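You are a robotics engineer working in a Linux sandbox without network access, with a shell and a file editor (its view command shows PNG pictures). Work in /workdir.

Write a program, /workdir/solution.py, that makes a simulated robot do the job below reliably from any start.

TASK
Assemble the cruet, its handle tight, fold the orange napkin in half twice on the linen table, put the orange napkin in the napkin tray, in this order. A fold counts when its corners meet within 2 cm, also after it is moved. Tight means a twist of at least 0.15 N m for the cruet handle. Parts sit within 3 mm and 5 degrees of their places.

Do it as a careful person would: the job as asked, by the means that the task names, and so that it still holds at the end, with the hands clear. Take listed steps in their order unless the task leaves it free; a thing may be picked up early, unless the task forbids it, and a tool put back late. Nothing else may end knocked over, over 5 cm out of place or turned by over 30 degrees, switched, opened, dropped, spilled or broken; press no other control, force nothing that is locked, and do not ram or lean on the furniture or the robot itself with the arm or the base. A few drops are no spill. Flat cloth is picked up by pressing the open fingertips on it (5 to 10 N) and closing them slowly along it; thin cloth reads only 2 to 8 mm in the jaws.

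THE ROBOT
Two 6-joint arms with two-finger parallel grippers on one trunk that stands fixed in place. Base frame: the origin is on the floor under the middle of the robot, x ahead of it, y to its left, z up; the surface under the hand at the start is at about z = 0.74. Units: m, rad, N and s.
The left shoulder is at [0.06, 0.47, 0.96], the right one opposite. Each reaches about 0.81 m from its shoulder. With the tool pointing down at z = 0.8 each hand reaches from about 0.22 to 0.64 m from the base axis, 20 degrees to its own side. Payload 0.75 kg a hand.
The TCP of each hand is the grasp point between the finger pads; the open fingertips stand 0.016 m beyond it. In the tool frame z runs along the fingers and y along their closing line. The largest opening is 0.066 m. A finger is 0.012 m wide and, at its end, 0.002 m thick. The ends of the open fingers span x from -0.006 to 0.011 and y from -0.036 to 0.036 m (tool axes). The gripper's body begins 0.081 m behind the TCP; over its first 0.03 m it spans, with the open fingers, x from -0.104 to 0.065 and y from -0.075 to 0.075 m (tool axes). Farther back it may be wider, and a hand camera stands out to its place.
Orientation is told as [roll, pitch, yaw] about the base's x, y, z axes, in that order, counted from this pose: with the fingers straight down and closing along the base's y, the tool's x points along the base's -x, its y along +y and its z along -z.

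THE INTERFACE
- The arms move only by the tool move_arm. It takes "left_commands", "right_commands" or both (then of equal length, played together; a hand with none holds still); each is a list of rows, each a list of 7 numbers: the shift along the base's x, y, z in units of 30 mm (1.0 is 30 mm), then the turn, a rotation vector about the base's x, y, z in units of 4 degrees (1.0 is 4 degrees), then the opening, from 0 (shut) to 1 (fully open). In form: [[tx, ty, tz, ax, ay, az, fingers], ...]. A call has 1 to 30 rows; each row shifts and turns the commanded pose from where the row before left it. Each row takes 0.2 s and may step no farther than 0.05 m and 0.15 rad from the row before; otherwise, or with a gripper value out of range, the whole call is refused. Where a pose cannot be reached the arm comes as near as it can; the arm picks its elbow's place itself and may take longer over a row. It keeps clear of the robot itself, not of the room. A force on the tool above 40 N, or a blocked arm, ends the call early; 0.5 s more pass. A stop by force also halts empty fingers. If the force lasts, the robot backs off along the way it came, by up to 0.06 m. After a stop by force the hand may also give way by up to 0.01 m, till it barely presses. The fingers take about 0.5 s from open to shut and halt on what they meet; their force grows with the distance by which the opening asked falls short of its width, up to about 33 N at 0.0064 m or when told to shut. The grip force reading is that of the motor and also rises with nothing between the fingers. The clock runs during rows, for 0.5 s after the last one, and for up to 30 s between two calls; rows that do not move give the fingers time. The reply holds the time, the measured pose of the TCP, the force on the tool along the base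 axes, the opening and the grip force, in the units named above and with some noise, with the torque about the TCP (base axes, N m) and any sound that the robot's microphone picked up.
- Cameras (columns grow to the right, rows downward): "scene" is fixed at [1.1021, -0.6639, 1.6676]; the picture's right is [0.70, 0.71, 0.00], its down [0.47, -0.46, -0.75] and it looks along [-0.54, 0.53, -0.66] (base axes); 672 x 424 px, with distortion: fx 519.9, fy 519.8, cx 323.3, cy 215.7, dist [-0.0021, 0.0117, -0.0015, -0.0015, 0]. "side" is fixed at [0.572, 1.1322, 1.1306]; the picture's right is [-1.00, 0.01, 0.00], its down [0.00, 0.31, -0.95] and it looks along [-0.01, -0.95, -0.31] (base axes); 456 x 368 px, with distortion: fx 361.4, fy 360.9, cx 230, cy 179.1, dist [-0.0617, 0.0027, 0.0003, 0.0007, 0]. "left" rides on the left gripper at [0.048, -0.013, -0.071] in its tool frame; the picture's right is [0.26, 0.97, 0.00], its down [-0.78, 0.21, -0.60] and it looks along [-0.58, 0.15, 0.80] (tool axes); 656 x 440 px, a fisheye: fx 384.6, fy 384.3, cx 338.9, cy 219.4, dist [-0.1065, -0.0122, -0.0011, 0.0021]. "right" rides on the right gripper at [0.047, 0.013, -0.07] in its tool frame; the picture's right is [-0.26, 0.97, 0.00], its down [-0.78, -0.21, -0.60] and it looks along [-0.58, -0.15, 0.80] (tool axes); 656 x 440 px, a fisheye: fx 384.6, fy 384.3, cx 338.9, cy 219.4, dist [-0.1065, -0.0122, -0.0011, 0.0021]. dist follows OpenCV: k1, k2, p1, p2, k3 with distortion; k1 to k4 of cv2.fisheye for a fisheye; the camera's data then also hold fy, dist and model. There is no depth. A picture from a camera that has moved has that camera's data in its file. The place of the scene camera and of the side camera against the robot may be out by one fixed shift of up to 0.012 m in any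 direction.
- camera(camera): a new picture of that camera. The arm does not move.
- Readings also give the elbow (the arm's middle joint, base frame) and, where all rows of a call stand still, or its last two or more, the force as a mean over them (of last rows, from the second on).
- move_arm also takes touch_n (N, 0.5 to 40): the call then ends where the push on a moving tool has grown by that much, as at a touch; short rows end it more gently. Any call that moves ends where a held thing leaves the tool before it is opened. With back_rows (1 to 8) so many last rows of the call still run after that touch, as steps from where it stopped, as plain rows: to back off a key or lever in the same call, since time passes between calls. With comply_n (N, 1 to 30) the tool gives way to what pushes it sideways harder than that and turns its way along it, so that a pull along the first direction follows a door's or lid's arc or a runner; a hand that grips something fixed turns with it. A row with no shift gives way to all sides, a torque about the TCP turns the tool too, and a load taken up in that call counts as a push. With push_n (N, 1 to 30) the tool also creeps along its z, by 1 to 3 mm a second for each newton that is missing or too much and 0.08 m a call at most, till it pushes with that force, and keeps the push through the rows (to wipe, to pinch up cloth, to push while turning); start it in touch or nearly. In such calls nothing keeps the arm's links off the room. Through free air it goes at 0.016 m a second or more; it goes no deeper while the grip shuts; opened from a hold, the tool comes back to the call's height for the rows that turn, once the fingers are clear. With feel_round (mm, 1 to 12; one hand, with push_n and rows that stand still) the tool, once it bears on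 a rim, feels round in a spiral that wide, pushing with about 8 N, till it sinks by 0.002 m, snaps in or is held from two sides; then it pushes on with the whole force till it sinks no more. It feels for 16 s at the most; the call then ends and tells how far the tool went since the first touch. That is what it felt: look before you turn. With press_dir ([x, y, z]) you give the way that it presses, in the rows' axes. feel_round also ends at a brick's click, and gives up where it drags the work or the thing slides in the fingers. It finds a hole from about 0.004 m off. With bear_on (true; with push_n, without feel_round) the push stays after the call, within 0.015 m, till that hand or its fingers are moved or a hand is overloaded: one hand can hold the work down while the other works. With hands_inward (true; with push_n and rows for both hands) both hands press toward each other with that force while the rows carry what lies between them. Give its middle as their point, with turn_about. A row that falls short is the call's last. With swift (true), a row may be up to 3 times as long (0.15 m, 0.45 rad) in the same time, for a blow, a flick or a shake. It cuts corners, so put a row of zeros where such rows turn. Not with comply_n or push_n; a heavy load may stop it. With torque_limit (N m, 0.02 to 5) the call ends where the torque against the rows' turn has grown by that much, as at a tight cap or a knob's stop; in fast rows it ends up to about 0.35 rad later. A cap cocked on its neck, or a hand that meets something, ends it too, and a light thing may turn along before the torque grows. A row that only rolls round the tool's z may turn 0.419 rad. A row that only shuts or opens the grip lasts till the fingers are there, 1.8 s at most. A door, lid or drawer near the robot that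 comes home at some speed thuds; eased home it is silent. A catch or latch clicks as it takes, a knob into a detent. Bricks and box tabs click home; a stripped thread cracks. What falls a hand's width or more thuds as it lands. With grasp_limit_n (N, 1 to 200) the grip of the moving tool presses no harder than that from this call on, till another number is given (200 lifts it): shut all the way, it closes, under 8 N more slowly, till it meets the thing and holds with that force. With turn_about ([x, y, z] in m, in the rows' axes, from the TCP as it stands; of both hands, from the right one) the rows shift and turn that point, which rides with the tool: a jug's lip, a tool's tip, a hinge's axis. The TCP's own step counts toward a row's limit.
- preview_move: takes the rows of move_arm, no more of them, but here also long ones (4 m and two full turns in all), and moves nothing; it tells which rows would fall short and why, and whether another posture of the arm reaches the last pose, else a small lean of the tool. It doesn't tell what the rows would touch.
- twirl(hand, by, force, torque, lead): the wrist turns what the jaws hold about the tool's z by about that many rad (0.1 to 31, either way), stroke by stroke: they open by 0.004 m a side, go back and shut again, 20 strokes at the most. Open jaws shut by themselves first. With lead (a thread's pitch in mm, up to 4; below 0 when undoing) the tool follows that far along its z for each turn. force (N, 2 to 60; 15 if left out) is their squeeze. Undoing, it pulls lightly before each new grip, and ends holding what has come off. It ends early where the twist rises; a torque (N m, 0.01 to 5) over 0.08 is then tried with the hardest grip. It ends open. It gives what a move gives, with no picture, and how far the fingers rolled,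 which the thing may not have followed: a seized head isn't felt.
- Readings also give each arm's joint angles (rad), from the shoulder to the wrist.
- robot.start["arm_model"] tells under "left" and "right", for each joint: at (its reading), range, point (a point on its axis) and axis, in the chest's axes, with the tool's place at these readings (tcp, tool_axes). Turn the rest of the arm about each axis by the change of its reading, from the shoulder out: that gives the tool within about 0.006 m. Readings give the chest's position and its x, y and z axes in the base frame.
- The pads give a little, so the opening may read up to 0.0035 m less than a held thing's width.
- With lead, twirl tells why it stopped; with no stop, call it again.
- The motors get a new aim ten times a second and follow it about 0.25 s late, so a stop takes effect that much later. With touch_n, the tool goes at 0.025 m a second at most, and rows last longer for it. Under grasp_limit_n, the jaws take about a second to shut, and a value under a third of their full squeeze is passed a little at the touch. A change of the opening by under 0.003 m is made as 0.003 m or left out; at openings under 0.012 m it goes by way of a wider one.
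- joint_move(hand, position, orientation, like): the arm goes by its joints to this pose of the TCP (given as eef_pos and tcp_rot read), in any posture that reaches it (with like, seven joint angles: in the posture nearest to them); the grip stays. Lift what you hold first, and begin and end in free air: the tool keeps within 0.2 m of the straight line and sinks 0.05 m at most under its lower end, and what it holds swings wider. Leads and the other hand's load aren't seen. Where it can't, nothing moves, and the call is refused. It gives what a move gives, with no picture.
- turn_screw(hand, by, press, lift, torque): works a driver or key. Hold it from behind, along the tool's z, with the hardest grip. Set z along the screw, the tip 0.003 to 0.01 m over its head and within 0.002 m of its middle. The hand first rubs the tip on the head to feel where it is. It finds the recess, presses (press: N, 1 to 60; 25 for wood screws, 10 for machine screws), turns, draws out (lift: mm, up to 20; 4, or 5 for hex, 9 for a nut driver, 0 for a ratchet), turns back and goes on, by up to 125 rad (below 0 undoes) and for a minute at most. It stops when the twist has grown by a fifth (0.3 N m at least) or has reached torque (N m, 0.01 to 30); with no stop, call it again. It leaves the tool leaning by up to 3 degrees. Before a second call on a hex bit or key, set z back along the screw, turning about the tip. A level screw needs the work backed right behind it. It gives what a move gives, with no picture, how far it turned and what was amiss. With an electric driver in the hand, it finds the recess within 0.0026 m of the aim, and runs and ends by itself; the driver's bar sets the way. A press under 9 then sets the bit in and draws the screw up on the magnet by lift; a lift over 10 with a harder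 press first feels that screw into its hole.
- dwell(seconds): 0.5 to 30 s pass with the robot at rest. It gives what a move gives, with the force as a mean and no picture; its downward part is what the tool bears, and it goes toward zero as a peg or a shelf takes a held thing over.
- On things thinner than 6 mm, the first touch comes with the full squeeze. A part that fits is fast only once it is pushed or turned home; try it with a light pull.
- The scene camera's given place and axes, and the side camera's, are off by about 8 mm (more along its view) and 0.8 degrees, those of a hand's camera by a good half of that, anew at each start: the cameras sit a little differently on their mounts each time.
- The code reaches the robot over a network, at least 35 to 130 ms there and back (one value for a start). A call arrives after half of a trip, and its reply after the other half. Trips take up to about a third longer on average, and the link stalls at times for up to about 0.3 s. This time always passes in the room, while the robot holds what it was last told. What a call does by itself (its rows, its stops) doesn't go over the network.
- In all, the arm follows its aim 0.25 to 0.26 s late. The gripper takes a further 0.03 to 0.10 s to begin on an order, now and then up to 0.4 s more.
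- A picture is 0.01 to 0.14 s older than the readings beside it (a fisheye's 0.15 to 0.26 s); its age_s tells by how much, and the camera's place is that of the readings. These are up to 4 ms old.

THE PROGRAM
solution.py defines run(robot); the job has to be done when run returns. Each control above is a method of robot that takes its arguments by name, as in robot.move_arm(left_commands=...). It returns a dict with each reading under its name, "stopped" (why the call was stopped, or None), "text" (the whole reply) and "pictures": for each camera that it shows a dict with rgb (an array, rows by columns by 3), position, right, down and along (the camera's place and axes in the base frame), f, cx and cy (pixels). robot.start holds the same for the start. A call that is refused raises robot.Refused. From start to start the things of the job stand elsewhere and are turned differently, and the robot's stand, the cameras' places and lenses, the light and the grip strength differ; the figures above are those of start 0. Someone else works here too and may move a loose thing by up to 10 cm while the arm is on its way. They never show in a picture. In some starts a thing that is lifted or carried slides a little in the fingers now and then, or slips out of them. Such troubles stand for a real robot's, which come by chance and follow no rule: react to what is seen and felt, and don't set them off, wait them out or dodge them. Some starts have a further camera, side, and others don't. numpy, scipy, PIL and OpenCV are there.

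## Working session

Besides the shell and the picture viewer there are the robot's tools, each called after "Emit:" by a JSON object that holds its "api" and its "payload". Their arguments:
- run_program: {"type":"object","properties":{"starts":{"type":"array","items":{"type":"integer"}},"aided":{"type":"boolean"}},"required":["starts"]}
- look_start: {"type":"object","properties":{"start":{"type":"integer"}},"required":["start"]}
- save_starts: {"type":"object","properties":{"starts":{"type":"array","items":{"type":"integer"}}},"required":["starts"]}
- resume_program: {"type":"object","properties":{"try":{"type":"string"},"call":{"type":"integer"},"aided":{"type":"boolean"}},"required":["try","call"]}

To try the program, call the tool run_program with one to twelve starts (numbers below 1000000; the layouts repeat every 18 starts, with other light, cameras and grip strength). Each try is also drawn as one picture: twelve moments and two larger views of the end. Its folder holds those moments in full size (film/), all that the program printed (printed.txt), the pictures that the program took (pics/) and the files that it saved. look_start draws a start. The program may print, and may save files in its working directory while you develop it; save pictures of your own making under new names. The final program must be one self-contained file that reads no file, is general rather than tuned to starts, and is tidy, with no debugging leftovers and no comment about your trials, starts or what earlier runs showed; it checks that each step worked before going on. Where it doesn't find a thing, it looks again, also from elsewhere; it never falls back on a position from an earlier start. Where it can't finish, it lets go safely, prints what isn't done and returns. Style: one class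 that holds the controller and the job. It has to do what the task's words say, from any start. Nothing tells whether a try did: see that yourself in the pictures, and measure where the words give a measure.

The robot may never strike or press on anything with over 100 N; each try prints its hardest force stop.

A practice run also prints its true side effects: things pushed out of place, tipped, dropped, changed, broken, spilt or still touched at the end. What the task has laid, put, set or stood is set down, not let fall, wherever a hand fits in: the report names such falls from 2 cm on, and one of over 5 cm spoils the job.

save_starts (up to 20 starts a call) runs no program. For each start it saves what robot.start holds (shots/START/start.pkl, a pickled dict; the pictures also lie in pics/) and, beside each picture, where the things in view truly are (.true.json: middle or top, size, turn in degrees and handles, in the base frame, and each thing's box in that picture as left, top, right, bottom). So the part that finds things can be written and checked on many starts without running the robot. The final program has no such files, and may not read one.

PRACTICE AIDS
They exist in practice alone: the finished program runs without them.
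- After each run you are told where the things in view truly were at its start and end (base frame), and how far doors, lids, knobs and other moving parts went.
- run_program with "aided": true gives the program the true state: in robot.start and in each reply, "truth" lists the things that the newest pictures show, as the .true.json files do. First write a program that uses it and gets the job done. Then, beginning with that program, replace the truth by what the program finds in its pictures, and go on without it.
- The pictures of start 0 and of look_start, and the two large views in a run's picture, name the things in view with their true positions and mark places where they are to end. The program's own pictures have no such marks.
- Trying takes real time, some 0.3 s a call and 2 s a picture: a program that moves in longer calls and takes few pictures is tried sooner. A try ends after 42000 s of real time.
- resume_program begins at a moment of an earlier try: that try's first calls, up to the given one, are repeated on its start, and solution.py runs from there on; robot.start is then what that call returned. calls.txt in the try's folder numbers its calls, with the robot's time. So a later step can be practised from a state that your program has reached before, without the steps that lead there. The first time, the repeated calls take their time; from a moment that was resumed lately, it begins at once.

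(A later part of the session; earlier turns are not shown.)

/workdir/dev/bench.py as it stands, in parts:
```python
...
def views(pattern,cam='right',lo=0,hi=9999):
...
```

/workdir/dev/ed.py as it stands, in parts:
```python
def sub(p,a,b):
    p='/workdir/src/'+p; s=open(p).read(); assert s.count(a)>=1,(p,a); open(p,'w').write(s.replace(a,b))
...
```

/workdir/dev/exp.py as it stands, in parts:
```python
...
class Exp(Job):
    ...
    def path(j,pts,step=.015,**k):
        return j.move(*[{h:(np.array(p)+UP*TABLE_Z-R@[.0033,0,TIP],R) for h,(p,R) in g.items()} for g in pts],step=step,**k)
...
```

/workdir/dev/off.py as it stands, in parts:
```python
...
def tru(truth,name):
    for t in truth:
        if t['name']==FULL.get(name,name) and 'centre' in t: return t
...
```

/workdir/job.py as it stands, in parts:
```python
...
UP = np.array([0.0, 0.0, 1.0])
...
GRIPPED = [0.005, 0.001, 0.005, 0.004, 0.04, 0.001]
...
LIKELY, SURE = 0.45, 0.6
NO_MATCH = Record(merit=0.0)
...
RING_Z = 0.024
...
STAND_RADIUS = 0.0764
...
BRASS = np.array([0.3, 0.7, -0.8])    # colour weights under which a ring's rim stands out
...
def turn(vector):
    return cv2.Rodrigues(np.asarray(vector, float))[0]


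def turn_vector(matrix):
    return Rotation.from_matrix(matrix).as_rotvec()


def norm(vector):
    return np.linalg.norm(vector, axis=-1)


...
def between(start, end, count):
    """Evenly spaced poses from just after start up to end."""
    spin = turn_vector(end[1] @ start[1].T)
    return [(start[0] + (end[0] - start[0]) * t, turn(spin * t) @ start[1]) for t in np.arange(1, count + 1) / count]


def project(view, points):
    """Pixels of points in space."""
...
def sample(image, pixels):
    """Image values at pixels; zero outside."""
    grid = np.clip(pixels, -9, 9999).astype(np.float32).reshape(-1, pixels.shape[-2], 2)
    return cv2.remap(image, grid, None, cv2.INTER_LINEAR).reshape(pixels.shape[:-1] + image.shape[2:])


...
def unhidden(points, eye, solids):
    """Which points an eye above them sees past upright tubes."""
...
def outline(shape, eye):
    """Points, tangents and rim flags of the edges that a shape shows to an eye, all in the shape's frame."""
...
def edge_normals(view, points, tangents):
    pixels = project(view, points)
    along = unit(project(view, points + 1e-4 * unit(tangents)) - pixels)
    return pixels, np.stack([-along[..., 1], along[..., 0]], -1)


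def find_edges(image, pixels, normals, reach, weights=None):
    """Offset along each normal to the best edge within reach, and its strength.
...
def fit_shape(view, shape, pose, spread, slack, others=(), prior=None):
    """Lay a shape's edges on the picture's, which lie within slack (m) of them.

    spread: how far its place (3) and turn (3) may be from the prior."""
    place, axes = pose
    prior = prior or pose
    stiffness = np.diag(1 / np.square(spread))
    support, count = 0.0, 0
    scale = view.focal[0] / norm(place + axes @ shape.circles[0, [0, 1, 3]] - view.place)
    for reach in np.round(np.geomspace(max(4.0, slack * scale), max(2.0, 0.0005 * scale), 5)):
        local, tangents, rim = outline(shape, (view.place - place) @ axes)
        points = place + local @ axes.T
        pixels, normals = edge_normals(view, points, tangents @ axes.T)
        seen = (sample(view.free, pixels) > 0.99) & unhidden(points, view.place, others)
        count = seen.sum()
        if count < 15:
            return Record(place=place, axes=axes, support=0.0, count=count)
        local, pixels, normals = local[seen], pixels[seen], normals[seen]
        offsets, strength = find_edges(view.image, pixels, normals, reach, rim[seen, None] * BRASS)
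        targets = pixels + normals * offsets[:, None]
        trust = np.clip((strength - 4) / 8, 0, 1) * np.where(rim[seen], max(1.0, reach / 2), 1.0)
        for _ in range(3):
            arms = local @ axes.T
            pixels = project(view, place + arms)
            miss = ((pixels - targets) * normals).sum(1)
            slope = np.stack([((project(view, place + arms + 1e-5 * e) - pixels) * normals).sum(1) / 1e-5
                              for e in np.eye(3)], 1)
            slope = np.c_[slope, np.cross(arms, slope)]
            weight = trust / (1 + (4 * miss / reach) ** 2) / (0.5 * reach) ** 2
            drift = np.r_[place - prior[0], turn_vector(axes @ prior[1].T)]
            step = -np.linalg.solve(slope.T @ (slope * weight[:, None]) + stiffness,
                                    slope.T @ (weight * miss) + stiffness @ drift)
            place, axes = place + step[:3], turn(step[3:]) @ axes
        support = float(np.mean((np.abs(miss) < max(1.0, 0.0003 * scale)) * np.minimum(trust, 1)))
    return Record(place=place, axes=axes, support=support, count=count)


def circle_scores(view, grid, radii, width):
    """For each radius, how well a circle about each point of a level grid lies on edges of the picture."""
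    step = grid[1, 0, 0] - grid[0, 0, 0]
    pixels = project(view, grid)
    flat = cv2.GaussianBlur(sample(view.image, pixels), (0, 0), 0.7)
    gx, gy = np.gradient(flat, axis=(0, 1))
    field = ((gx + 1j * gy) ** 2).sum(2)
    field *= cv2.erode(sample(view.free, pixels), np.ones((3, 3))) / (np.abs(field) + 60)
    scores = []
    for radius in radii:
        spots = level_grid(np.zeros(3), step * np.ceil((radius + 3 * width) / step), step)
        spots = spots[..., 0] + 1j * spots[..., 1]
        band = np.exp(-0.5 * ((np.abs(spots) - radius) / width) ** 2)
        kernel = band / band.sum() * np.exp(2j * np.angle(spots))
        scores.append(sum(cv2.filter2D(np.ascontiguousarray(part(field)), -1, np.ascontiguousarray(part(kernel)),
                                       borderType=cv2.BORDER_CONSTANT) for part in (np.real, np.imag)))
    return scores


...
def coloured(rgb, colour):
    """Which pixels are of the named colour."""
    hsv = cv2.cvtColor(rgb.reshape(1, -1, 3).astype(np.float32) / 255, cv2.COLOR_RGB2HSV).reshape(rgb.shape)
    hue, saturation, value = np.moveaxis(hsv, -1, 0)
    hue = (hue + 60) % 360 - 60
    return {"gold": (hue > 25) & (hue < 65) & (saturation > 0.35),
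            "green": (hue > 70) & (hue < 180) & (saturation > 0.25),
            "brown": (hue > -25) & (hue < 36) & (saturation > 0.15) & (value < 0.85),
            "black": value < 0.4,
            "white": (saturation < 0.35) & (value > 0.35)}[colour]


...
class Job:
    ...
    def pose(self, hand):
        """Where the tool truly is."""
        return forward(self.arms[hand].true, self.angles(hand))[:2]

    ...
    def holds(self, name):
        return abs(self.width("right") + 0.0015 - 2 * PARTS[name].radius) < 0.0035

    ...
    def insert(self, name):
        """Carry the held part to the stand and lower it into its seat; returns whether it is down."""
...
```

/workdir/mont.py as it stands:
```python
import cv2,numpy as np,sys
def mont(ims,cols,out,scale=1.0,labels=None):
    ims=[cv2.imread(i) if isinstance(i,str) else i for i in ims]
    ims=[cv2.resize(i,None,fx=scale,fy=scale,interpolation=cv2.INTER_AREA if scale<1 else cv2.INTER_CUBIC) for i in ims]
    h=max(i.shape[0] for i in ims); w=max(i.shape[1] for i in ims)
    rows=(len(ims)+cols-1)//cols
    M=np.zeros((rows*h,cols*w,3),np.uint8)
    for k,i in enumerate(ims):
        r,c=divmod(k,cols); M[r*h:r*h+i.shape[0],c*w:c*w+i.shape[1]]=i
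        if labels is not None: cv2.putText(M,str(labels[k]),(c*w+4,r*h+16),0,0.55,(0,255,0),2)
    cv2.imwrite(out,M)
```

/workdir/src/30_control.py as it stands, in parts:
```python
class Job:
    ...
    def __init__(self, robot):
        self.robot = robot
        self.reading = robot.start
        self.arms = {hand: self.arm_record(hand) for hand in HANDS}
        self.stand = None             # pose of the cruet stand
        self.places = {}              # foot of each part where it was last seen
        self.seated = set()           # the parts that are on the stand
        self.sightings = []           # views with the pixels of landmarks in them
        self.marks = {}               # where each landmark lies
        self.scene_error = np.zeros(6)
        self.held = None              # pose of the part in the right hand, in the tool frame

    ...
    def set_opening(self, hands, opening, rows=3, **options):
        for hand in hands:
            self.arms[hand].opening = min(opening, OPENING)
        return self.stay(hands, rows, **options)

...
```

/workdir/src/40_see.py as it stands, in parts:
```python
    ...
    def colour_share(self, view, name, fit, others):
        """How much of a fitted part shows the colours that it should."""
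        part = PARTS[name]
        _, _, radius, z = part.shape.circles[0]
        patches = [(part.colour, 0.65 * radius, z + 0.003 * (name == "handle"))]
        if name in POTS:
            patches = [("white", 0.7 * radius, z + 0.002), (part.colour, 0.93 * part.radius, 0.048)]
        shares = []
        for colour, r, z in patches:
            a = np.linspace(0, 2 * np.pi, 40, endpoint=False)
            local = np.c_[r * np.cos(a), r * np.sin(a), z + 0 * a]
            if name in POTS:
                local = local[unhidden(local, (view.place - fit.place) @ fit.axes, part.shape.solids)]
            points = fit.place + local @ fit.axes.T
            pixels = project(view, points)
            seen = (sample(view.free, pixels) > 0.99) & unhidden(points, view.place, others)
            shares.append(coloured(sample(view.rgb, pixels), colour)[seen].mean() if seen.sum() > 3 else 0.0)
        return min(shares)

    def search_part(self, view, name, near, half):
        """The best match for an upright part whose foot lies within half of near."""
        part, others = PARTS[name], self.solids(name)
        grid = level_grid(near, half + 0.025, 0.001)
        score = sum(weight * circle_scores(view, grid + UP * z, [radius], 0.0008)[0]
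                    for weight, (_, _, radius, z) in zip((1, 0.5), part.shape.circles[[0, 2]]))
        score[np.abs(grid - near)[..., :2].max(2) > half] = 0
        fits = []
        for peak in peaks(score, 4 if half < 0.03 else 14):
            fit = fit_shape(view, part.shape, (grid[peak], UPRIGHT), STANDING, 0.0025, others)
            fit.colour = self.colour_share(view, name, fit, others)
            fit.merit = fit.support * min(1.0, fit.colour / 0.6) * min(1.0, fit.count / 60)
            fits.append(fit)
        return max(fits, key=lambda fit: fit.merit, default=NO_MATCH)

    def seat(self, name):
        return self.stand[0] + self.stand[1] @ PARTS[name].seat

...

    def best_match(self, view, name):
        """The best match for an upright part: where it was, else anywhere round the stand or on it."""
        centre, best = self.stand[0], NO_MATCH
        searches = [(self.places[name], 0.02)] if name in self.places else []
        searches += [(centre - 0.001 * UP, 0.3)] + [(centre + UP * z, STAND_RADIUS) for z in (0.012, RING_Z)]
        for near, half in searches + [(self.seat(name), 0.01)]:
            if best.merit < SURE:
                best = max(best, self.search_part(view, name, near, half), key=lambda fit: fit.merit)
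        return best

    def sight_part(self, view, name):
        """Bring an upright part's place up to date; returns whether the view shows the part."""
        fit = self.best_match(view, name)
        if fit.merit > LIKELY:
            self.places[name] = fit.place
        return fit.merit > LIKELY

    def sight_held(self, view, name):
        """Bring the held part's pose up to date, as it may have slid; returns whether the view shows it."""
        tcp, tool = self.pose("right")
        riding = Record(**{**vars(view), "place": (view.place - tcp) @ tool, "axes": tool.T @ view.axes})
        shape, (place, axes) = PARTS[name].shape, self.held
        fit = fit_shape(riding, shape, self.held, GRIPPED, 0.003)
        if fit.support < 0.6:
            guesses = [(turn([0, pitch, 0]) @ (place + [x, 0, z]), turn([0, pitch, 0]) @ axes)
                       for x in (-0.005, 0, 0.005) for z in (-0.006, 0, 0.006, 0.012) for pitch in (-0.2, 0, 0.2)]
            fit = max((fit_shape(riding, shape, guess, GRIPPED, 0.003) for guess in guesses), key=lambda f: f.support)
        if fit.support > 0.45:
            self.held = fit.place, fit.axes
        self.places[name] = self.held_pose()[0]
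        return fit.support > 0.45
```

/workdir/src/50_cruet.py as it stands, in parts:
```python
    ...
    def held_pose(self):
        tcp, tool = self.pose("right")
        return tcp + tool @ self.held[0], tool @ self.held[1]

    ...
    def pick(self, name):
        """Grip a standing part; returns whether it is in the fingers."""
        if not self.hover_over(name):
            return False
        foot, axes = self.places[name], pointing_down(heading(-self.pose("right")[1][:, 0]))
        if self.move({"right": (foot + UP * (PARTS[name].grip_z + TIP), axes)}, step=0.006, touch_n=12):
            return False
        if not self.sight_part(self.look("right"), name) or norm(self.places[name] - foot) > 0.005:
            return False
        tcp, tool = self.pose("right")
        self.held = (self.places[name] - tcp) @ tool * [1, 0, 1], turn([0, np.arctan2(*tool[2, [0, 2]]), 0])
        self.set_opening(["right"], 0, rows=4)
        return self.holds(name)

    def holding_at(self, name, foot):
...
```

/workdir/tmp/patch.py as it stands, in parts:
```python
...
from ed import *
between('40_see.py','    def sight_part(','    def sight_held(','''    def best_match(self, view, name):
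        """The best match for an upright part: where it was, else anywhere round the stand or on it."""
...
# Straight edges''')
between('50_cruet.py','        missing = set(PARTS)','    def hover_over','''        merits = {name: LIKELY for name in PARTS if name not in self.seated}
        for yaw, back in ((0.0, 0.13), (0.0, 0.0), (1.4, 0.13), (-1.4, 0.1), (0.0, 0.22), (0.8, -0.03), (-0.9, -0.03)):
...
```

```bash
cd /workdir && cat dev/exp.py dev/tr.py dev/bench.py dev/off.py dev/rec.py dev/ed.py rep.sh build.sh; cat tmp/pk.py tmp/mm.py tmp/crop.py tmp/both.sh; ls runs | tr '\n' ' '; df -h . | tail -1
```

```text
"""dev helpers for experiments"""
import sys; sys.path[:0]=['/workdir/dev','/workdir']
from rec import Rec
import pickle,glob
from job import *
np.set_printoptions(precision=3,suppress=True,linewidth=200)
def leaning(hand,p,closing,lean):
    """closing: yaw of closing line (0 = along y); lean about the closing line, + = fingers point along +x of that yaw"""
    return turn(UP*closing)@turn([0,-lean,0])@FINGERS_DOWN
class Exp(Job):
    def __init__(s,robot,state=None):
        sys.stdout=open('out.txt','w',buffering=1)
        if state and robot.start['t']>0:
            s.robot=Rec(robot); d=pickle.load(open(glob.glob('/workdir/runs/'+state+'.pkl')[0],'rb')); s.robot.n=d.pop('n'); vars(s).update(d)
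        else: super().__init__(Rec(robot))
    def save(s,tag):
        pickle.dump(dict({k:v for k,v in vars(s).items() if k not in('robot','sightings') and not callable(v)},n=s.robot.n,sightings=[]),open(f'{tag}.pkl','wb')); print('SAVED',tag,'call',s.robot.n)
    def calibrate_arms(s):
        r=super().calibrate_arms(); print('calib',r,*[np.degrees(a.read.rest-a.true.rest).round(1) for a in s.arms.values()],[(v.camera[0],len(n)) for v,n,_ in s.sightings]); return r
    def sh(s,l,hands=HANDS):
        r=s.reading
        print(f'[{s.robot.n}]',l,'t',r['t'],r['stopped'] or '',*[f"{h[0].upper()} {s.pose(h)[0]} F{r[h+'_wrist_force']} w{r[h+'_grip_width']} g{r[h+'_grasp_force']}" for h in hands],
              *[x for x in r['text'].split('\n') if not x.startswith(('left_','right_','chest','t:','left joints allow','right joints allow','stopped'))])
    def pics(s,*cams):
        for c in cams: s.robot.camera(camera=c)
    def nap(s,l=''):
        s.robot.camera(camera='scene'); t=s.robot.true('orange napkin')
        print('   napkin',l,(np.array(t['own_corners'])*1000-[0,0,740]).round().astype(int).tolist(),{k:v for k,v in t.items() if k not in('name','box','corners','own_corners','centre')})
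        return np.array(t['own_corners'])
    def pinch0(j,goals,w=.04,n=7):
        H=list(goals)
        def at(z): return {h:(at_height(p,TABLE_Z+z)-R[:,2]*TIP,R) for h,(p,R) in goals.items()}
        for h in H: j.arms[h].opening=w
        j.move(at(.12),at(.04)); j.move(at(.006),step=.008)
        j.stay(H,8,push_n=n); j.sh('push',H); j.pics(*H)
        rows=[[0]*6+[x/OPENING] for x in np.linspace(w,0,8)]+[[0]*7]*2
        j.reading=j.robot.move_arm(push_n=n,**{h+'_commands':rows for h in H})
        for h in H: j.arms[h].opening=0; j.arms[h].aim=j.read_pose(h)
        j.sh('shut',H); j.pics(*H)
    def tips(j,goals,step=.015):
        j.move({h:(np.array(p)+UP*TABLE_Z-R@[.0033,0,TIP],R) for h,(p,R) in goals.items()},step=step)
    def pinch1(j,goals,w=.044,n=7,shift=None,k=5):
        H=list(goals)
        for h in H: j.arms[h].opening=w
        j.tips({h:(at_height(p,.06),R) for h,(p,R) in goals.items()},.035); j.tips({h:(at_height(p,.005),R) for h,(p,R) in goals.items()},.01)
        j.stay(H,6,push_n=n); j.sh('push',H); j.pics(*H)
        rows={h+'_commands':[[*((shift or {}).get(h,np.zeros(3))/k/.03),0,0,0,x/OPENING] for x in np.linspace(w,0,k+1)[1:]]+[[0]*7]*2 for h in H}
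        j.reading=j.robot.move_arm(push_n=n,**rows)
        for h in H: j.arms[h].opening=0; j.arms[h].aim=j.read_pose(h)
        j.sh('shut',H); j.pics(*H)
    def path(j,pts,step=.015,**k):
        return j.move(*[{h:(np.array(p)+UP*TABLE_Z-R@[.0033,0,TIP],R) for h,(p,R) in g.items()} for g in pts],step=step,**k)
    def tip(j,h):
        p,R=j.pose(h); return p+R@[.0033,0,TIP]-UP*TABLE_Z
    def spin(j,c,r=.1,a0=0,a1=np.pi/2,c1=None):
        c1=c if c1 is None else c1
        def at(a,z):
            g={}
            for h in HANDS:
                p=c+(c1-c)*(a-a0)/(a1-a0)+SIDE[h]*r*bearing(a+np.pi/2); d=p-[.06,.47*SIDE[h],0]
                g[h]=(p+UP*z,pointing_down(heading(d),np.arcsin(max(.15,(norm(d)-.56)/.216))))
            return g
        for h in HANDS: j.arms[h].opening=.012
        j.path([at(a0,.06)],.03); j.path([at(a0,.006)],.01); j.stay(HANDS,6,push_n=4); j.sh('push'); z={h:j.tip(h)[2] for h in HANDS}
        for k in range(2):
            A=a0+(a1-a0)*(k+np.arange(1,7)/6)/2
            j.path([{h:(p+UP*z[h],R) for h,(p,R) in at(a,0).items()} for a in A],.008,push_n=4); j.sh('spin'); j.nap()
        j.path([at(a1,.08)],.02); j.pics('left','right'); j.nap()
"""Exp with a trace of the job's steps (out.txt) and of true movements of things"""
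from exp import *
import job,traceback,time
FULL=dict(column='cruet column',handle='cruet handle',mustard='mustard pot',oregano='oregano pot',pepper='pepper pot',salt='salt pot',stand='cruet stand')
def mm(v): return '('+' '.join(f'{x*1000:.1f}' for x in v)+')'
def short(x):
    if isinstance(x,(bool,np.bool_,str,int)) or x is None: return str(x)[:70]
    if isinstance(x,(float,np.floating)): return f'{x:.3f}'
    if isinstance(x,np.ndarray) and x.shape==(3,): return mm(x)
    if isinstance(x,Record) and hasattr(x,'support'): return f'fit{mm(x.place)} s{x.support:.2f} n{x.count} c{getattr(x,"colour",0):.2f}'
    return ''
class Trace(Exp):
    last={}; depth=0
    def rel(s,n):
        a,b=s.robot.true(FULL[n]),s.robot.true(FULL['stand'])
        if not(a and b): return ''
        f=lambda t:at_height(t['centre'],t['foot_top_z'][0])
        return f"true{mm(f(a)-f(b)-turn(UP*np.radians(b['yaw']+90))@PARTS[n].seat)} tilt{a['tilt']}"
    def watch(s):
        for t in s.robot.truth or []:
            if 'centre' in t:
                c=np.array(t['centre']); o=s.last.get(t['name'])
                if o is None or norm(c-o[0])>.012 or abs(t.get('tilt',0)-o[1])>4:
                    if o is not None and (t['name'] not in s.busy or abs(t.get('tilt',0)-o[1])>4): print(f'  !! [{s.robot.n}]',t['name'],mm(o[0]),'->',mm(c),t.get('yaw'),'tilt',t.get('tilt'))
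                    s.last[t['name']]=c,t.get('tilt',0)
    busy=()
    def play(s,*a,**k):
        r=super().play(*a,**k)
        extra=[x for x in s.reading['text'].split('\n') if not x.startswith(('left_','right_','chest','t:','left joints allow','right joints allow','stopped'))]
        if r or extra: print(f'  ** [{s.robot.n}]',(r or '')[:110],*extra)
        s.watch(); return r
    def look(s,c):
        v=super().look(c); s.watch(); return v
    def search_part(s,*a):
        s.lastfit=super().search_part(*a); return s.lastfit
def traced(name,extra=None,save=False):
    def f(s,*a,**k):
        n0=s.robot.n
        if save: s.save(f'{name}{n0}')
        if name=='insert': s.busy=(FULL[a[0]],)
        r=getattr(super(Trace,s),name)(*a,**k)
        if name=='sits': s.busy=()
        print(f'[{n0}-{s.robot.n}]',name,*filter(None,map(short,a)),'->',short(r),extra(s,*a) if extra else ''); return r
    setattr(Trace,name,f)
traced('pick',lambda s,n:f'w{s.width("right")} {short(s.lastfit)}'); traced('insert',lambda s,n:mm(s.held_pose()[0]-s.seat(n))); traced('put_back'); traced('wiggle'); traced('take_stock')
traced('sight_held',lambda s,v,n:f'held{mm(s.held[0])} pitch{np.degrees(s.held[1][0,2]):.1f} seen{mm(s.held_pose()[0]-s.seat(n))} {s.rel(n)}')
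traced('sits',lambda s,v,n:f'{short(s.lastfit)} seen{mm(s.lastfit.place-s.seat(n)) if s.lastfit.merit else ""} {s.rel(n)}')
traced('twist'); traced('tighten',lambda s:(s.look('right') and 0,s.rel('handle'),[(t['centre'],t['yaw']) for t in map(s.robot.true,('cruet handle','cruet stand')) if t]),save=True)
traced('fit_part',save=True)
"""views of a run with calibrated Job and truth"""
from off import *
import pickle,glob
def views(pattern,cam='right',lo=0,hi=9999):
    for run in sorted(glob.glob('/workdir/runs/'+pattern)):
        d=pickle.load(open(run+'/survey.pkl','rb')); j=Job.__new__(Job); vars(j).update(d); j.robot=Fake(None)
        S=shots(run); T={}
        for s in S:
            for t in s['truth'] or []:
                if 'centre' in t: T[t['name']]=t
            if s['n']==0: c=np.mean([j.marks[n] for n in POTS],0); off=at_height(c-foot(list(T.values()),'stand'),0)
            if s['cam']!=cam or not max(lo,d['n'])<s['n']<=hi: continue
            L=list(T.values()); feed(j,s); j.stand=foot(L,'stand')+off,turn(UP*np.radians(tru(L,'stand')['yaw']+90))
            j.places={n:foot(L,n)+off for n in PARTS}; j.off=off
            yield run[-11:],s['n'],j,j.look(cam),L
"""offline: Job fed from recorded pictures"""
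import sys; sys.path[:0]=['/workdir/dev','/workdir']
from rec import *; from mont import *; from job import *; import job, json, time
np.set_printoptions(precision=1,suppress=True,linewidth=200,sign=' ',floatmode='fixed')
FULL=dict(column='cruet column',handle='cruet handle',mustard='mustard pot',oregano='oregano pot',pepper='pepper pot',salt='salt pot',stand='cruet stand')
class Fake:
    def __init__(s,start): s.start=start; s.pic=None
    def camera(s,camera): return {'pictures':{camera:s.pic or s.start['pictures'][camera]}}
def feed(j,s): j.robot.pic=s['pic']; j.reading=s['read']
def tru(truth,name):
    for t in truth:
        if t['name']==FULL.get(name,name) and 'centre' in t: return t
def foot(truth,name):
    t=tru(truth,name); return at_height(t['centre'],t['foot_top_z'][0])
def overlay(view,items,k=1):
    im=cv2.resize(view.rgb[...,::-1].astype(np.uint8),None,fx=k,fy=k,interpolation=cv2.INTER_CUBIC)
    for shape,place,axes in items:
        P=outline(shape,(view.place-place)@axes)[0]
        for u in project(view,place+P@axes.T): cv2.circle(im,tuple(np.round(((u+.5)*k-.5)*8).astype(int)),5,(255,255,0),-1,cv2.LINE_AA,3)
    return im
"""dev-only recorder around robot"""
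import pickle, time, numpy as np
class Rec:
    def __init__(s,robot):
        s._r=robot; s.start=robot.start; s.Refused=robot.Refused; s.f=open('log.pkl','wb'); s.n=0
        s.truth=robot.start.get('truth'); s._d(('start',{},robot.start))
    def _d(s,x):
        pickle.dump(x,s.f); s.f.flush()
    def note(s,k,v=None): s._d(('note',{'k':k},v))
    def true(s,name):
        for t in s.truth or []:
            if t['name']==name and 'centre' in t: return t
    def __getattr__(s,name):
        fn=getattr(s._r,name)
        def call(**kw):
            r=fn(**kw); s.n+=1
            if r.get('truth'): s.truth=r['truth']
            q={k:v for k,v in r.items() if k!='arm_model'}; q['n']=s.n
            if q.get('pictures'):
                import cv2
                q['pictures']={c:dict(p,rgb=cv2.imencode('.png',p['rgb'])[1]) for c,p in q['pictures'].items()}
            s._d((name,kw,q)); return r
        return call
def load(path):
    import cv2,glob,os
    if isinstance(path,int): path=glob.glob(f'/workdir/runs/{path:03d}_*')[0]
    out=[]
    with open(os.path.join(path,'log.pkl'),'rb') as f:
        while True:
            try: x=pickle.load(f)
            except Exception: break
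            if x[0]!='note':
                for p in (x[2].get('pictures') or {}).values():
                    if p['rgb'].ndim<3: p['rgb']=cv2.imdecode(p['rgb'],1)
            out.append(x)
    return out
def shots(path,cam=None):
    """(picture, last readings, truth, call number, camera)"""
    last=None; out=[]
    for name,kw,r in load(path):
        if name=='note': continue
        if 't' in r and 'right_eef_pos' in r: last=r
        for c,p in (r.get('pictures') or {}).items():
            if cam is None or c==cam: out.append(dict(pic=p,read=last,truth=r.get('truth'),n=r.get('n',0),cam=c))
    return out
def sub(p,a,b):
    p='/workdir/src/'+p; s=open(p).read(); assert s.count(a)>=1,(p,a); open(p,'w').write(s.replace(a,b))
def between(p,a,b,new):
    p='/workdir/src/'+p; s=open(p).read(); i=s.index(a); k=s.index(b,i+1) if b else len(s); open(p,'w').write(s[:i]+new+s[k:])
#!/bin/bash
# rep.sh RUN : short report
cd /workdir; for d in runs/$1*; do echo == $d; grep -v 'SAVED\|sight_held.*True\|fit_part\|insert.*True\|pick.*True\|sits.*True\|^calib 1.0\|torque grew' $d/out.txt | grep -v "^  File\|^    \|^Traceback" | cut -c1-170 | head -${2:-14} | awk '/twist/{printf "%s ",$4; next}{print}'; done
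#!/bin/bash
cd /workdir; cat src/*.py > job.py; python3 -c "import ast;ast.parse(open('job.py').read())"
python3 dev/lint.py
import sys,glob,cv2; sys.path[:0]=['/workdir','/workdir/dev']
from mont import mont; from rec import *
# pk.py cols scale run:call,call ...
ims,L=[],[]
for a in sys.argv[3:]:
    r,ns=a.split(':'); S={s['n']:s for s in shots(glob.glob('/workdir/runs/'+r)[0])}
    for n in ns.split(','): ims.append(cv2.resize(S[int(n)]['pic']['rgb'][...,::-1].copy(),(656,440))); L.append(r+' '+n)
mont(ims,int(sys.argv[1]),'/workdir/tmp/m.png',float(sys.argv[2]),L)
import sys,glob,cv2,os; sys.path[:0]=['/workdir','/workdir/dev']
from mont import mont; from rec import *
# usage: mm.py rundir cams cols scale [from to]
d=glob.glob('/workdir/runs/'+sys.argv[1]+'*')[0]; cams=sys.argv[2].split(','); lo,hi=(int(sys.argv[5]),int(sys.argv[6])) if len(sys.argv)>5 else (1,9999)
S=[s for s in shots(d) if s['cam'] in cams and lo<=s['n']<=hi]
ims=[cv2.resize(s['pic']['rgb'][...,::-1].copy(),(656,440)) for s in S]
mont(ims,int(sys.argv[3]),'/workdir/tmp/m.png',float(sys.argv[4]),[f"{s['n']} {s['cam']}" for s in S]); print(len(S))
import sys,glob,cv2,os; sys.path[:0]=['/workdir','/workdir/dev']
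from off import *
# usage: crop.py rundir cams cols size from to [cx cy cz half]
a=sys.argv; d=glob.glob('/workdir/runs/'+a[1]+'*')[0]; cams=a[2].split(','); lo,hi=int(a[5]),int(a[6]); W=int(a[4])
c=np.array([float(x) for x in a[7:10]]) if len(a)>7 else np.array([.43,0,.79]); half=float(a[10]) if len(a)>10 else .26
S=[s for s in shots(d) if s['cam'] in cams and lo<=s['n']<=hi]; ims=[]
for s in S:
    p=s['pic']; A=np.array([p['right'],p['down'],p['along']]); q=A@(c-p['position']); u=q[:2]/q[2]*p['f']+[p['cx'],p['cy']]; k=W/2/(half/q[2]*p['f'])
    ims.append(cv2.warpAffine(p['rgb'][...,::-1].copy(),np.array([[k,0,W/2-k*u[0]],[0,k,W*.33-k*u[1]]]),(W,int(W*.66)),flags=cv2.INTER_CUBIC))
mont(ims,int(a[3]),'/workdir/tmp/m.png',1,[f"{s['n']} {s['cam']}" for s in S]); print(len(S))
#!/bin/bash
# both.sh RUN from [cx cy cz half]
cd /workdir; r=$1; f=$2; shift; shift; cat runs/${r}*/out.txt | sed 's/np.float64//g;s/F\[[^]]*\] //g' | cut -c1-260
python3 tmp/mm.py $r left,right 4 .5 $f 999 >/dev/null; cp tmp/m.png tmp/m2.png; python3 tmp/crop.py $r scene 4 328 $f 999 "$@" > /dev/null; python3 -c "
import cv2,numpy as np
cv2.imwrite('tmp/m.png',np.vstack([cv2.imread('tmp/m2.png'),cv2.imread('tmp/m.png')]))"
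002_start0 003_start0 003_start11 003_start4 003_start8 004_start1 004_start2 005_start0 006_start0 007_start0 007_start13 007_start3 007_start8 008_start0 009_start0 010_start0 011_start0 012_start0 013_start0 014_start0 015_start0 016_start0 017_start0 018_start0 019_start0 020_start0 021_start1 021_start2 021_start3 021_start4 022_start2 022_start3 022_start4 022_start5 022_start6 022_start7 022_start8 022_start9 /dev/vda        252G  4.4G   77G   6% /
```

View /workdir/start0/pics/000_scene.png

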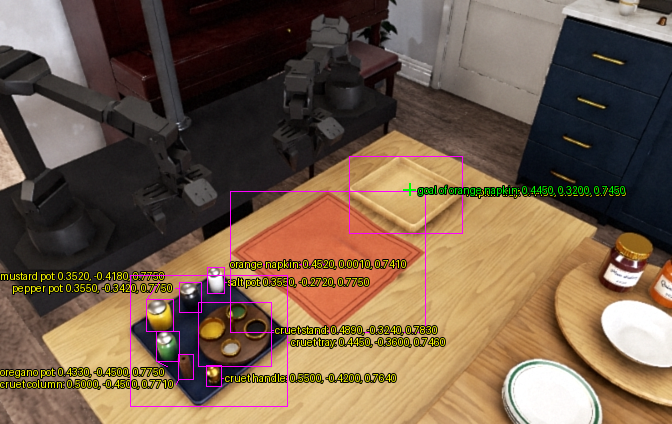

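```bash
cd /workdir && cp job.py tmp/job_old.py && cat > tmp/p.py <<'EOF'
import sys; sys.path.insert(0,'dev')
from ed import *
between('20_geom.py','    scale = view.focal[0] / norm(place','def circle_scores','''    scale = view.focal[0] / norm(place + axes @ shape.circles[0, [0, 1, 3]] - view.place)
    grain = max(1.0, 0.0004 * scale)
    for reach in np.round(np.geomspace(max(4.0, slack * scale / grain), 2.0, 5)):
        local, tangents, rim = outline(shape, (view.place - place) @ axes)
        points = place + local @ axes.T
        pixels, normals = edge_normals(view, points, tangents @ axes.T)
        seen = (sample(view.free, pixels) > 0.99) & unhidden(points, view.place, others)
        count = seen.sum()
        if count < 15:
            return Record(place=place, axes=axes, support=0.0, count=count)
        local, pixels, normals = local[seen], pixels[seen], normals[seen]
        offsets, strength = find_edges(view.image, pixels, normals * grain, reach, rim[seen, None] * BRASS)
        targets, normals = pixels + normals * grain * offsets[:, None], normals / grain
        trust = np.clip((strength - 4) / 8, 0, 1) * np.where(rim[seen], max(1.0, reach / 2), 1.0)
        for _ in range(3):
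            arms = local @ axes.T
            pixels = project(view, place + arms)
            miss = ((pixels - targets) * normals).sum(1)
            slope = np.stack([((project(view, place + arms + 1e-5 * e) - pixels) * normals).sum(1) / 1e-5
                              for e in np.eye(3)], 1)
            slope = np.c_[slope, np.cross(arms, slope)]
            weight = trust / (1 + (4 * miss / reach) ** 2) / (0.5 * reach) ** 2
            drift = np.r_[place - prior[0], turn_vector(axes @ prior[1].T)]
            step = -np.linalg.solve(slope.T @ (slope * weight[:, None]) + stiffness,
                                    slope.T @ (weight * miss) + stiffness @ drift)
            place, axes = place + step[:3], turn(step[3:]) @ axes
        support = float(np.mean((np.abs(miss) < 1.2) * np.minimum(trust, 1)))
    return Record(place=place, axes=axes, support=support, count=count)


''')
sub('20_geom.py','''            "black": value < 0.4,
''','''            "black": value < 0.4,
            "chrome": saturation * value < 0.25,
''')
sub('40_see.py','[("white", 0.7','[("chrome", 0.7')
EOF
python3 tmp/p.py && ./build.sh && cat > tmp/b1.py <<'EOF'
import sys; sys.path.insert(0,'dev')
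from bench import *
import collections
R=collections.defaultdict(list)
for run,n,j,v,L in views('022*'):
    tcp,tool=j.pose('right')
    for name,p in j.places.items():
        t=tru(L,name)
        if t['tilt']>5: continue
        d=norm((p-tcp)[:2]); h=tcp[2]-p[2]
        kind='grasp' if d<.012 and h<.06 else 'hover' if d<.012 and h<.15 else 'stock' if tcp[2]>.98 else None
        if not kind or (kind=='grasp' and j.holds(name)): continue
        if p[2]>.75: kind+='S'
        f=j.search_part(v,name,p,.02)
        R[name,kind].append((f.merit,getattr(f,'support',0),getattr(f,'colour',0),getattr(f,'count',0),norm((f.place-p)[:2])*1000 if f.merit else 99,run,n))
for k in sorted(R):
    r=sorted(R[k]); print(k,len(r),'med %.2f'%np.median([x[0] for x in r]),' | '.join('m%.2f s%.2f c%.2f n%d e%.1f %s:%d'%(*x[:5],x[5][-1],x[6]) for x in r[:3]))
EOF
python3 tmp/b1.py
```

```text
('column', 'grasp') 13 med 0.96 m0.30 s0.30 c0.77 n78 e20.9 2:95 | m0.42 s0.42 c0.62 n128 e20.8 2:83 | m0.46 s0.46 c0.65 n128 e20.5 2:47
('column', 'hover') 20 med 0.96 m0.93 s0.93 c1.00 n129 e1.4 8:36 | m0.94 s0.94 c1.00 n130 e0.8 5:36 | m0.94 s0.94 c1.00 n129 e0.9 2:57
('column', 'hoverS') 44 med 0.31 m0.00 s0.00 c0.00 n0 e99.0 3:186 | m0.00 s0.00 c0.00 n0 e99.0 3:212 | m0.00 s0.00 c0.00 n0 e99.0 4:224
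('column', 'stock') 38 med 0.90 m0.00 s0.14 c0.00 n27 e99.0 2:65 | m0.00 s0.14 c0.00 n17 e99.0 2:101 | m0.00 s0.16 c0.00 n16 e99.0 2:53
('column', 'stockS') 154 med 0.77 m0.00 s0.00 c0.00 n0 e99.0 5:160 | m0.00 s0.00 c0.00 n0 e99.0 5:162 | m0.00 s0.00 c0.00 n0 e99.0 5:164
('handle', 'grasp') 6 med 0.80 m0.73 s0.73 c0.85 n116 e0.3 5:131 | m0.76 s0.76 c0.80 n119 e0.5 4:137 | m0.79 s0.79 c0.82 n118 e0.8 6:121
('handle', 'graspS') 17 med 0.89 m0.82 s0.82 c0.82 n119 e1.0 5:151 | m0.82 s0.82 c0.88 n116 e1.3 3:174 | m0.82 s0.82 c1.00 n110 e0.8 4:165
('handle', 'hover') 7 med 0.72 m0.62 s0.62 c0.82 n101 e0.5 9:136 | m0.69 s0.69 c0.75 n103 e1.1 4:135 | m0.69 s0.69 c0.80 n100 e0.3 5:129
('handle', 'hoverS') 14 med 0.81 m0.65 s0.65 c1.00 n104 e0.6 4:150 | m0.68 s0.68 c0.88 n109 e0.6 4:148 | m0.71 s0.71 c0.88 n106 e1.1 5:145
('handle', 'stock') 62 med 0.83 m0.61 s0.61 c0.88 n121 e0.4 8:137 | m0.66 s0.66 c0.88 n121 e0.8 8:95 | m0.72 s0.72 c0.80 n121 e0.7 4:32
('handle', 'stockS') 1 med 0.66 m0.66 s0.66 c0.85 n128 e0.7 5:147
('mustard', 'grasp') 6 med 0.92 m0.88 s0.88 c1.00 n223 e0.9 7:114 | m0.89 s0.89 c0.91 n221 e0.4 4:118 | m0.91 s0.91 c1.00 n221 e0.4 9:120
('mustard', 'hover') 6 med 0.81 m0.77 s0.77 c0.96 n230 e1.1 5:112 | m0.79 s0.79 c0.96 n233 e1.2 9:118 | m0.81 s0.81 c0.96 n233 e0.8 3:122
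('mustard', 'hoverS') 6 med 0.90 m0.87 s0.87 c0.96 n205 e0.4 6:117 | m0.89 s0.89 c1.00 n206 e0.8 4:133 | m0.90 s0.90 c1.00 n228 e1.0 3:139
('mustard', 'stock') 62 med 0.79 m0.00 s0.00 c0.00 n0 e99.0 2:43 | m0.00 s0.00 c0.00 n0 e99.0 2:55 | m0.00 s0.00 c0.00 n0 e99.0 2:67
('mustard', 'stockS') 130 med 0.88 m0.00 s0.00 c0.00 n0 e99.0 5:160 | m0.00 s0.00 c0.00 n0 e99.0 5:164 | m0.00 s0.00 c0.00 n0 e99.0 9:184
('oregano', 'grasp') 6 med 0.87 m0.83 s0.83 c0.96 n187 e1.9 9:102 | m0.83 s0.83 c0.74 n187 e0.3 4:99 | m0.87 s0.87 c0.71 n189 e1.0 7:95
('oregano', 'hover') 6 med 0.84 m0.81 s0.81 c0.92 n192 e0.7 9:100 | m0.83 s0.83 c0.85 n192 e1.1 5:90 | m0.83 s0.83 c0.96 n193 e2.4 4:97
('oregano', 'hoverS') 6 med 0.86 m0.79 s0.79 c0.65 n169 e1.0 9:116 | m0.83 s0.87 c0.58 n173 e0.4 4:114 | m0.85 s0.85 c0.65 n165 e0.7 5:110
('oregano', 'stock') 62 med 0.81 m0.00 s0.00 c0.00 n0 e99.0 8:81 | m0.00 s0.00 c0.00 n0 e99.0 8:103 | m0.00 s0.00 c0.00 n0 e99.0 8:145
('oregano', 'stockS') 130 med 0.78 m0.00 s0.00 c0.00 n0 e99.0 5:160 | m0.00 s0.00 c0.00 n0 e99.0 5:164 | m0.00 s0.00 c0.00 n0 e99.0 9:186
('pepper', 'grasp') 12 med 0.85 m0.83 s0.83 c1.00 n200 e0.6 9:63 | m0.85 s0.85 c0.91 n201 e0.7 8:65 | m0.85 s0.85 c0.91 n201 e0.9 8:129
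('pepper', 'hover') 18 med 0.63 m0.59 s0.59 c0.92 n211 e0.8 8:123 | m0.59 s0.59 c0.88 n210 e1.4 8:91 | m0.59 s0.59 c0.88 n211 e0.7 8:113
('pepper', 'hoverS') 6 med 0.80 m0.78 s0.78 c0.96 n183 e0.9 5:71 | m0.79 s0.79 c0.92 n192 e0.5 9:76 | m0.80 s0.80 c0.92 n183 e0.5 4:73
('pepper', 'stock') 62 med 0.54 m0.00 s0.00 c0.00 n0 e99.0 2:43 | m0.00 s0.00 c0.00 n0 e99.0 2:55 | m0.00 s0.00 c0.00 n0 e99.0 2:67
('pepper', 'stockS') 130 med 0.75 m0.00 s0.00 c0.00 n12 e99.0 5:160 | m0.00 s0.30 c0.00 n47 e99.0 5:162 | m0.12 s0.12 c1.00 n94 e19.5 5:164
('salt', 'grasp') 6 med 0.93 m0.89 s0.89 c0.67 n170 e1.1 5:75 | m0.90 s0.90 c0.74 n173 e0.3 4:77 | m0.91 s0.91 c0.67 n170 e0.5 9:80
('salt', 'hover') 6 med 0.91 m0.88 s0.88 c0.88 n174 e0.9 7:76 | m0.91 s0.91 c1.00 n175 e0.5 9:78 | m0.91 s0.91 c0.84 n177 e0.6 4:75
('salt', 'hoverS') 14 med 0.86 m0.80 s0.80 c1.00 n149 e0.5 9:434 | m0.81 s0.81 c1.00 n149 e0.5 9:364 | m0.82 s0.82 c1.00 n146 e0.6 9:278
('salt', 'stock') 62 med 0.18 m0.00 s0.00 c0.00 n0 e99.0 2:43 | m0.00 s0.00 c0.00 n0 e99.0 2:55 | m0.00 s0.00 c0.00 n0 e99.0 2:67
('salt', 'stockS') 130 med 0.88 m0.00 s0.00 c0.00 n0 e99.0 5:162 | m0.00 s0.00 c0.00 n8 e99.0 5:158 | m0.00 s0.00 c0.00 n11 e99.0 5:160
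```

```bash
cd /workdir && cat > tmp/p.py <<'EOF'
import sys; sys.path.insert(0,'dev')
from ed import *
sub('40_see.py','''        score[np.abs(grid - near)[..., :2].max(2) > half] = 0
''','''        score[np.abs(grid - near)[..., :2].max(2) > half] = 0
        for x, y, inner, outer, _, z1 in others:
            if inner == 0 and outer > 0.005 and z1 > near[2] + 0.008:
                score[norm(grid[..., :2] - (x, y)) < outer + part.radius - 0.008] = 0
''')
between('40_see.py','    def best_match','    def sight_part','''    def best_match(self, view, name):
        """The best match for an upright part: where it was, else round the stand or, once handled, on it."""
        centre, best = self.stand[0], NO_MATCH
        searches = [(self.places[name], 0.02)] if name in self.places else []
        searches.append((centre - 0.001 * UP, 0.3))
        if name in self.handled:
            searches += [(self.seat(name), 0.01)] + [(centre + UP * z, STAND_RADIUS) for z in (0.012, RING_Z)]
        for near, half in searches:
            if best.merit < SURE:
                best = max(best, self.search_part(view, name, near, half), key=lambda fit: fit.merit)
        return best

''')
between('40_see.py','        fit = fit_shape(riding, shape, self.held','        if fit.support > 0.45','''        fit = fit_shape(riding, shape, self.held, GRIPPED, 0.003)
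        slid = [(0, z, 0) for z in np.arange(-0.004, 0.025, 0.002)]
        swung = [(x, z, pitch) for x in (-0.005, 0, 0.005) for z in (-0.005, 0, 0.005, 0.01) for pitch in (-0.2, 0, 0.2)]
        for enough, changes in ((0.8, slid), (0.6, swung)):
            for x, z, pitch in changes if fit.support < enough else ():
                guess = turn([0, pitch, 0]) @ (place + [x, 0, z]), turn([0, pitch, 0]) @ axes
                fit = max(fit, fit_shape(riding, shape, guess, GRIPPED, 0.002), key=lambda fit: fit.support)
''')
sub('30_control.py','''        self.seated = set()   ''','''        self.handled = set()          # the parts that have been in the hand
        self.seated = set()   ''')
sub('50_cruet.py','''        self.set_opening(["right"], 0, rows=4)
        return self.holds(name)''','''        self.set_opening(["right"], 0, rows=4)
        self.handled.add(name)
        return self.holds(name)''')
EOF
python3 tmp/p.py && ./build.sh && sed -i 's/j.robot=Fake(None)/j.robot=Fake(None); j.handled=set()/' dev/bench.py && cat > tmp/b2.py <<'EOF'
import sys; sys.path.insert(0,'dev')
from bench import *
import collections
R=collections.defaultdict(list); H={}
of=job.fit_shape; best=[0]
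def ff(*a,**k):
    f=of(*a,**k); best[0]=max(best[0],f.support); return f
job.fit_shape=ff
for run,n,j,v,L in views('022*'):
    tcp,tool=j.pose('right')
    for name,p in dict(j.places).items():
        t=tru(L,name)
        d=norm((p-tcp)[:2]); h=tcp[2]-p[2]
        if not(d<.012 and 0<h<.07): continue
        if not j.holds(name): H[name]=((p-tcp)@tool*[1,0,1],turn([0,np.arctan2(*tool[2,[0,2]]),0])); continue
        if name not in H: continue
        j.held=H[name]; best[0]=0; t0=time.time(); ok=j.sight_held(v,name); e=(j.held_pose()[0]-p)*1000
        R[name].append((best[0],e,run,n,(j.held[0]-H[name][0])*1000,time.time()-t0))
for k in sorted(R):
    print(k,len(R[k]),'med %.2f'%np.median([x[0] for x in R[k]]))
    for x in sorted(R[k],key=lambda x:x[0])[:2]+sorted(R[k],key=lambda x:-norm(x[4]))[:3]: print('   s%.2f'%x[0],x[1],x[2][-1],x[3],x[4],'%.1fs'%x[5])
EOF
python3 tmp/b2.py
```

```text
column 7 med 0.96
   s0.92 [-0.5  0.2 -0.6] 9 51 [-0.7 -0.1  1.6] 0.0s
   s0.92 [-0.4  1.8  0.8] 3 43 [-1.8  0.2 -0.1] 0.0s
   s0.94 [-0.5 -0.1  0.8] 6 35 [-1.3 -0.1 -1.3] 0.0s
   s0.92 [-0.4  1.8  0.8] 3 43 [-1.8  0.2 -0.1] 0.0s
   s0.92 [-0.5  0.2 -0.6] 9 51 [-0.7 -0.1  1.6] 0.0s
handle 13 med 0.86
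   s0.81 [ 0.1 -0.2 -0.1] 9 141 [-1.7 -0.0 13.9] 0.2s
   s0.81 [-0.1  0.6 -0.3] 5 134 [-0.6 -0.1 -2.6] 0.0s
   s0.81 [ 0.1 -0.2 -0.1] 9 141 [-1.7 -0.0 13.9] 0.2s
   s0.85 [ 0.4  0.3  2.0] 6 124 [-0.8 -0.2 -4.5] 0.2s
   s0.81 [-0.1  0.6 -0.3] 5 134 [-0.6 -0.1 -2.6] 0.0s
mustard 12 med 0.95
   s0.91 [ 0.3  0.7 -0.3] 3 127 [-1.2  0.1  0.6] 0.0s
   s0.92 [-0.8  0.5 -0.1] 5 117 [ 0.1 -0.0  0.2] 0.0s
   s0.93 [ 0.0  0.8  1.3] 4 123 [-0.1  0.2 -1.6] 0.0s
   s0.97 [ 0.2  0.4  2.1] 6 107 [-0.4  0.1 -1.4] 0.0s
   s0.95 [-0.2 -0.5  1.1] 9 125 [-0.4  0.3 -1.4] 0.0s
oregano 12 med 0.93
   s0.85 [-0.3  0.4  1.0] 9 107 [ 0.4  0.3 -1.3] 0.0s
   s0.90 [-0.2  1.2  0.4] 5 97 [ 0.0 -0.0 -1.0] 0.0s
   s0.95 [-0.7  0.5  0.4] 3 104 [-2.2 -0.1 -0.5] 0.0s
   s0.97 [-1.7  1.2  0.8] 3 106 [-2.1  0.1 -0.2] 0.0s
   s0.98 [-0.7  0.5  2.3] 6 90 [-0.5  0.1 -1.8] 0.0s
pepper 12 med 0.92
   s0.87 [-0.2  0.3  1.2] 7 65 [-1.5 -0.0  0.7] 0.0s
   s0.90 [-0.2  0.7  1.0] 9 68 [ 0.4  0.4 -0.4] 0.0s
   s0.93 [ 0.2 -0.2  0.8] 7 63 [-1.7 -0.1  0.7] 0.0s
   s0.87 [-0.2  0.3  1.2] 7 65 [-1.5 -0.0  0.7] 0.0s
   s0.94 [-0.6 -0.0  1.9] 6 53 [ 0.0  0.0 -1.4] 0.0s
salt 12 med 0.87
   s0.80 [ 0.3  0.1  0.9] 4 80 [-1.0 -0.2 -0.2] 0.2s
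   s0.81 [ 0.1  0.3  0.5] 7 81 [-1.0 -0.2  1.3] 0.0s
   s0.86 [ 0.5  0.3  1.4] 6 72 [-0.7 -0.2 -1.5] 0.0s
   s0.81 [ 0.1  0.3  0.5] 7 81 [-1.0 -0.2  1.3] 0.0s
   s0.87 [-0.2  0.6  0.8] 7 83 [-1.0 -0.3  1.1] 0.0s
```

```bash
cd /workdir && cat > tmp/b3.py <<'EOF'
import sys; sys.path.insert(0,'dev')
from bench import *
for run,n,j,v,L in views('022*',hi=36):
    tcp,tool=j.pose('right')
    if tcp[2]<.98: continue
    P=dict(j.places); j.places={}; o=[]
    for name,p in P.items():
        f=j.best_match(v,name); o.append('%s %.2f%s'%(name[:3],f.merit,' ' if f.merit and norm((f.place-p)[:2])<.006 else '*'))
    print(run,n,*o)
EOF
python3 tmp/b3.py; python3 tmp/pk.py 3 .66 022_start2:28,30,32 022_start8:28,30,32
```

```text
/022_start2 31 col 0.94  han 0.87  mus 0.85  ore 0.80  pep 0.70  sal 0.89 
/022_start3 28 col 0.94  han 0.81  mus 0.88  ore 0.85  pep 0.87  sal 0.53*
/022_start3 30 col 0.97  han 0.88  mus 0.12* ore 0.83  pep 0.55* sal 0.52*
/022_start3 32 col 0.99  han 0.86  mus 0.84  ore 0.90  pep 0.73  sal 0.58*
/022_start3 34 col 0.97  han 0.91  mus 0.87  ore 0.83  pep 0.72  sal 0.83 
/022_start4 30 col 0.95  han 0.87  mus 0.81  ore 0.82  pep 0.69  sal 0.56*
/022_start4 32 col 0.97  han 0.75  mus 0.14* ore 0.85  pep 0.53* sal 0.41*
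/022_start4 34 col 0.94  han 0.84  mus 0.80  ore 0.83  pep 0.80  sal 0.53*
/022_start4 36 col 0.93  han 0.88  mus 0.80  ore 0.87  pep 0.76  sal 0.76 
/022_start5 28 col 0.85  han 0.78  mus 0.81  ore 0.78  pep 0.64  sal 0.50*
/022_start5 30 col 0.87  han 0.83  mus 0.13* ore 0.82  pep 0.53* sal 0.40*
/022_start5 32 col 0.84  han 0.84  mus 0.78  ore 0.77  pep 0.74  sal 0.46*
/022_start5 34 col 0.85  han 0.77  mus 0.77  ore 0.77  pep 0.67  sal 0.76 
/022_start6 28 col 0.97  han 0.81  mus 0.90  ore 0.86  pep 0.84  sal 0.88 
/022_start7 33 col 0.94  han 0.84  mus 0.87  ore 0.93  pep 0.86  sal 0.51*
/022_start7 35 col 0.99  han 0.85  mus 0.13* ore 0.91  pep 0.50* sal 0.44*
/022_start8 28 col 0.94  han 0.78  mus 0.80  ore 0.72  pep 0.66  sal 0.63*
/022_start8 30 col 0.82  han 0.79  mus 0.19* ore 0.79  pep 0.45* sal 0.38*
/022_start8 32 col 0.95  han 0.73  mus 0.83  ore 0.71  pep 0.49* sal 0.49*
/022_start8 34 col 0.89  han 0.86  mus 0.77  ore 0.64  pep 0.59  sal 0.70 Traceback (most recent call last):
  File "/workdir/tmp/pk.py", line 7, in <module>
    for n in ns.split(','): ims.append(cv2.resize(S[int(n)]['pic']['rgb'][...,::-1].copy(),(656,440))); L.append(r+' '+n)
                                                  ~^^^^^^^^
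KeyError: 30
```

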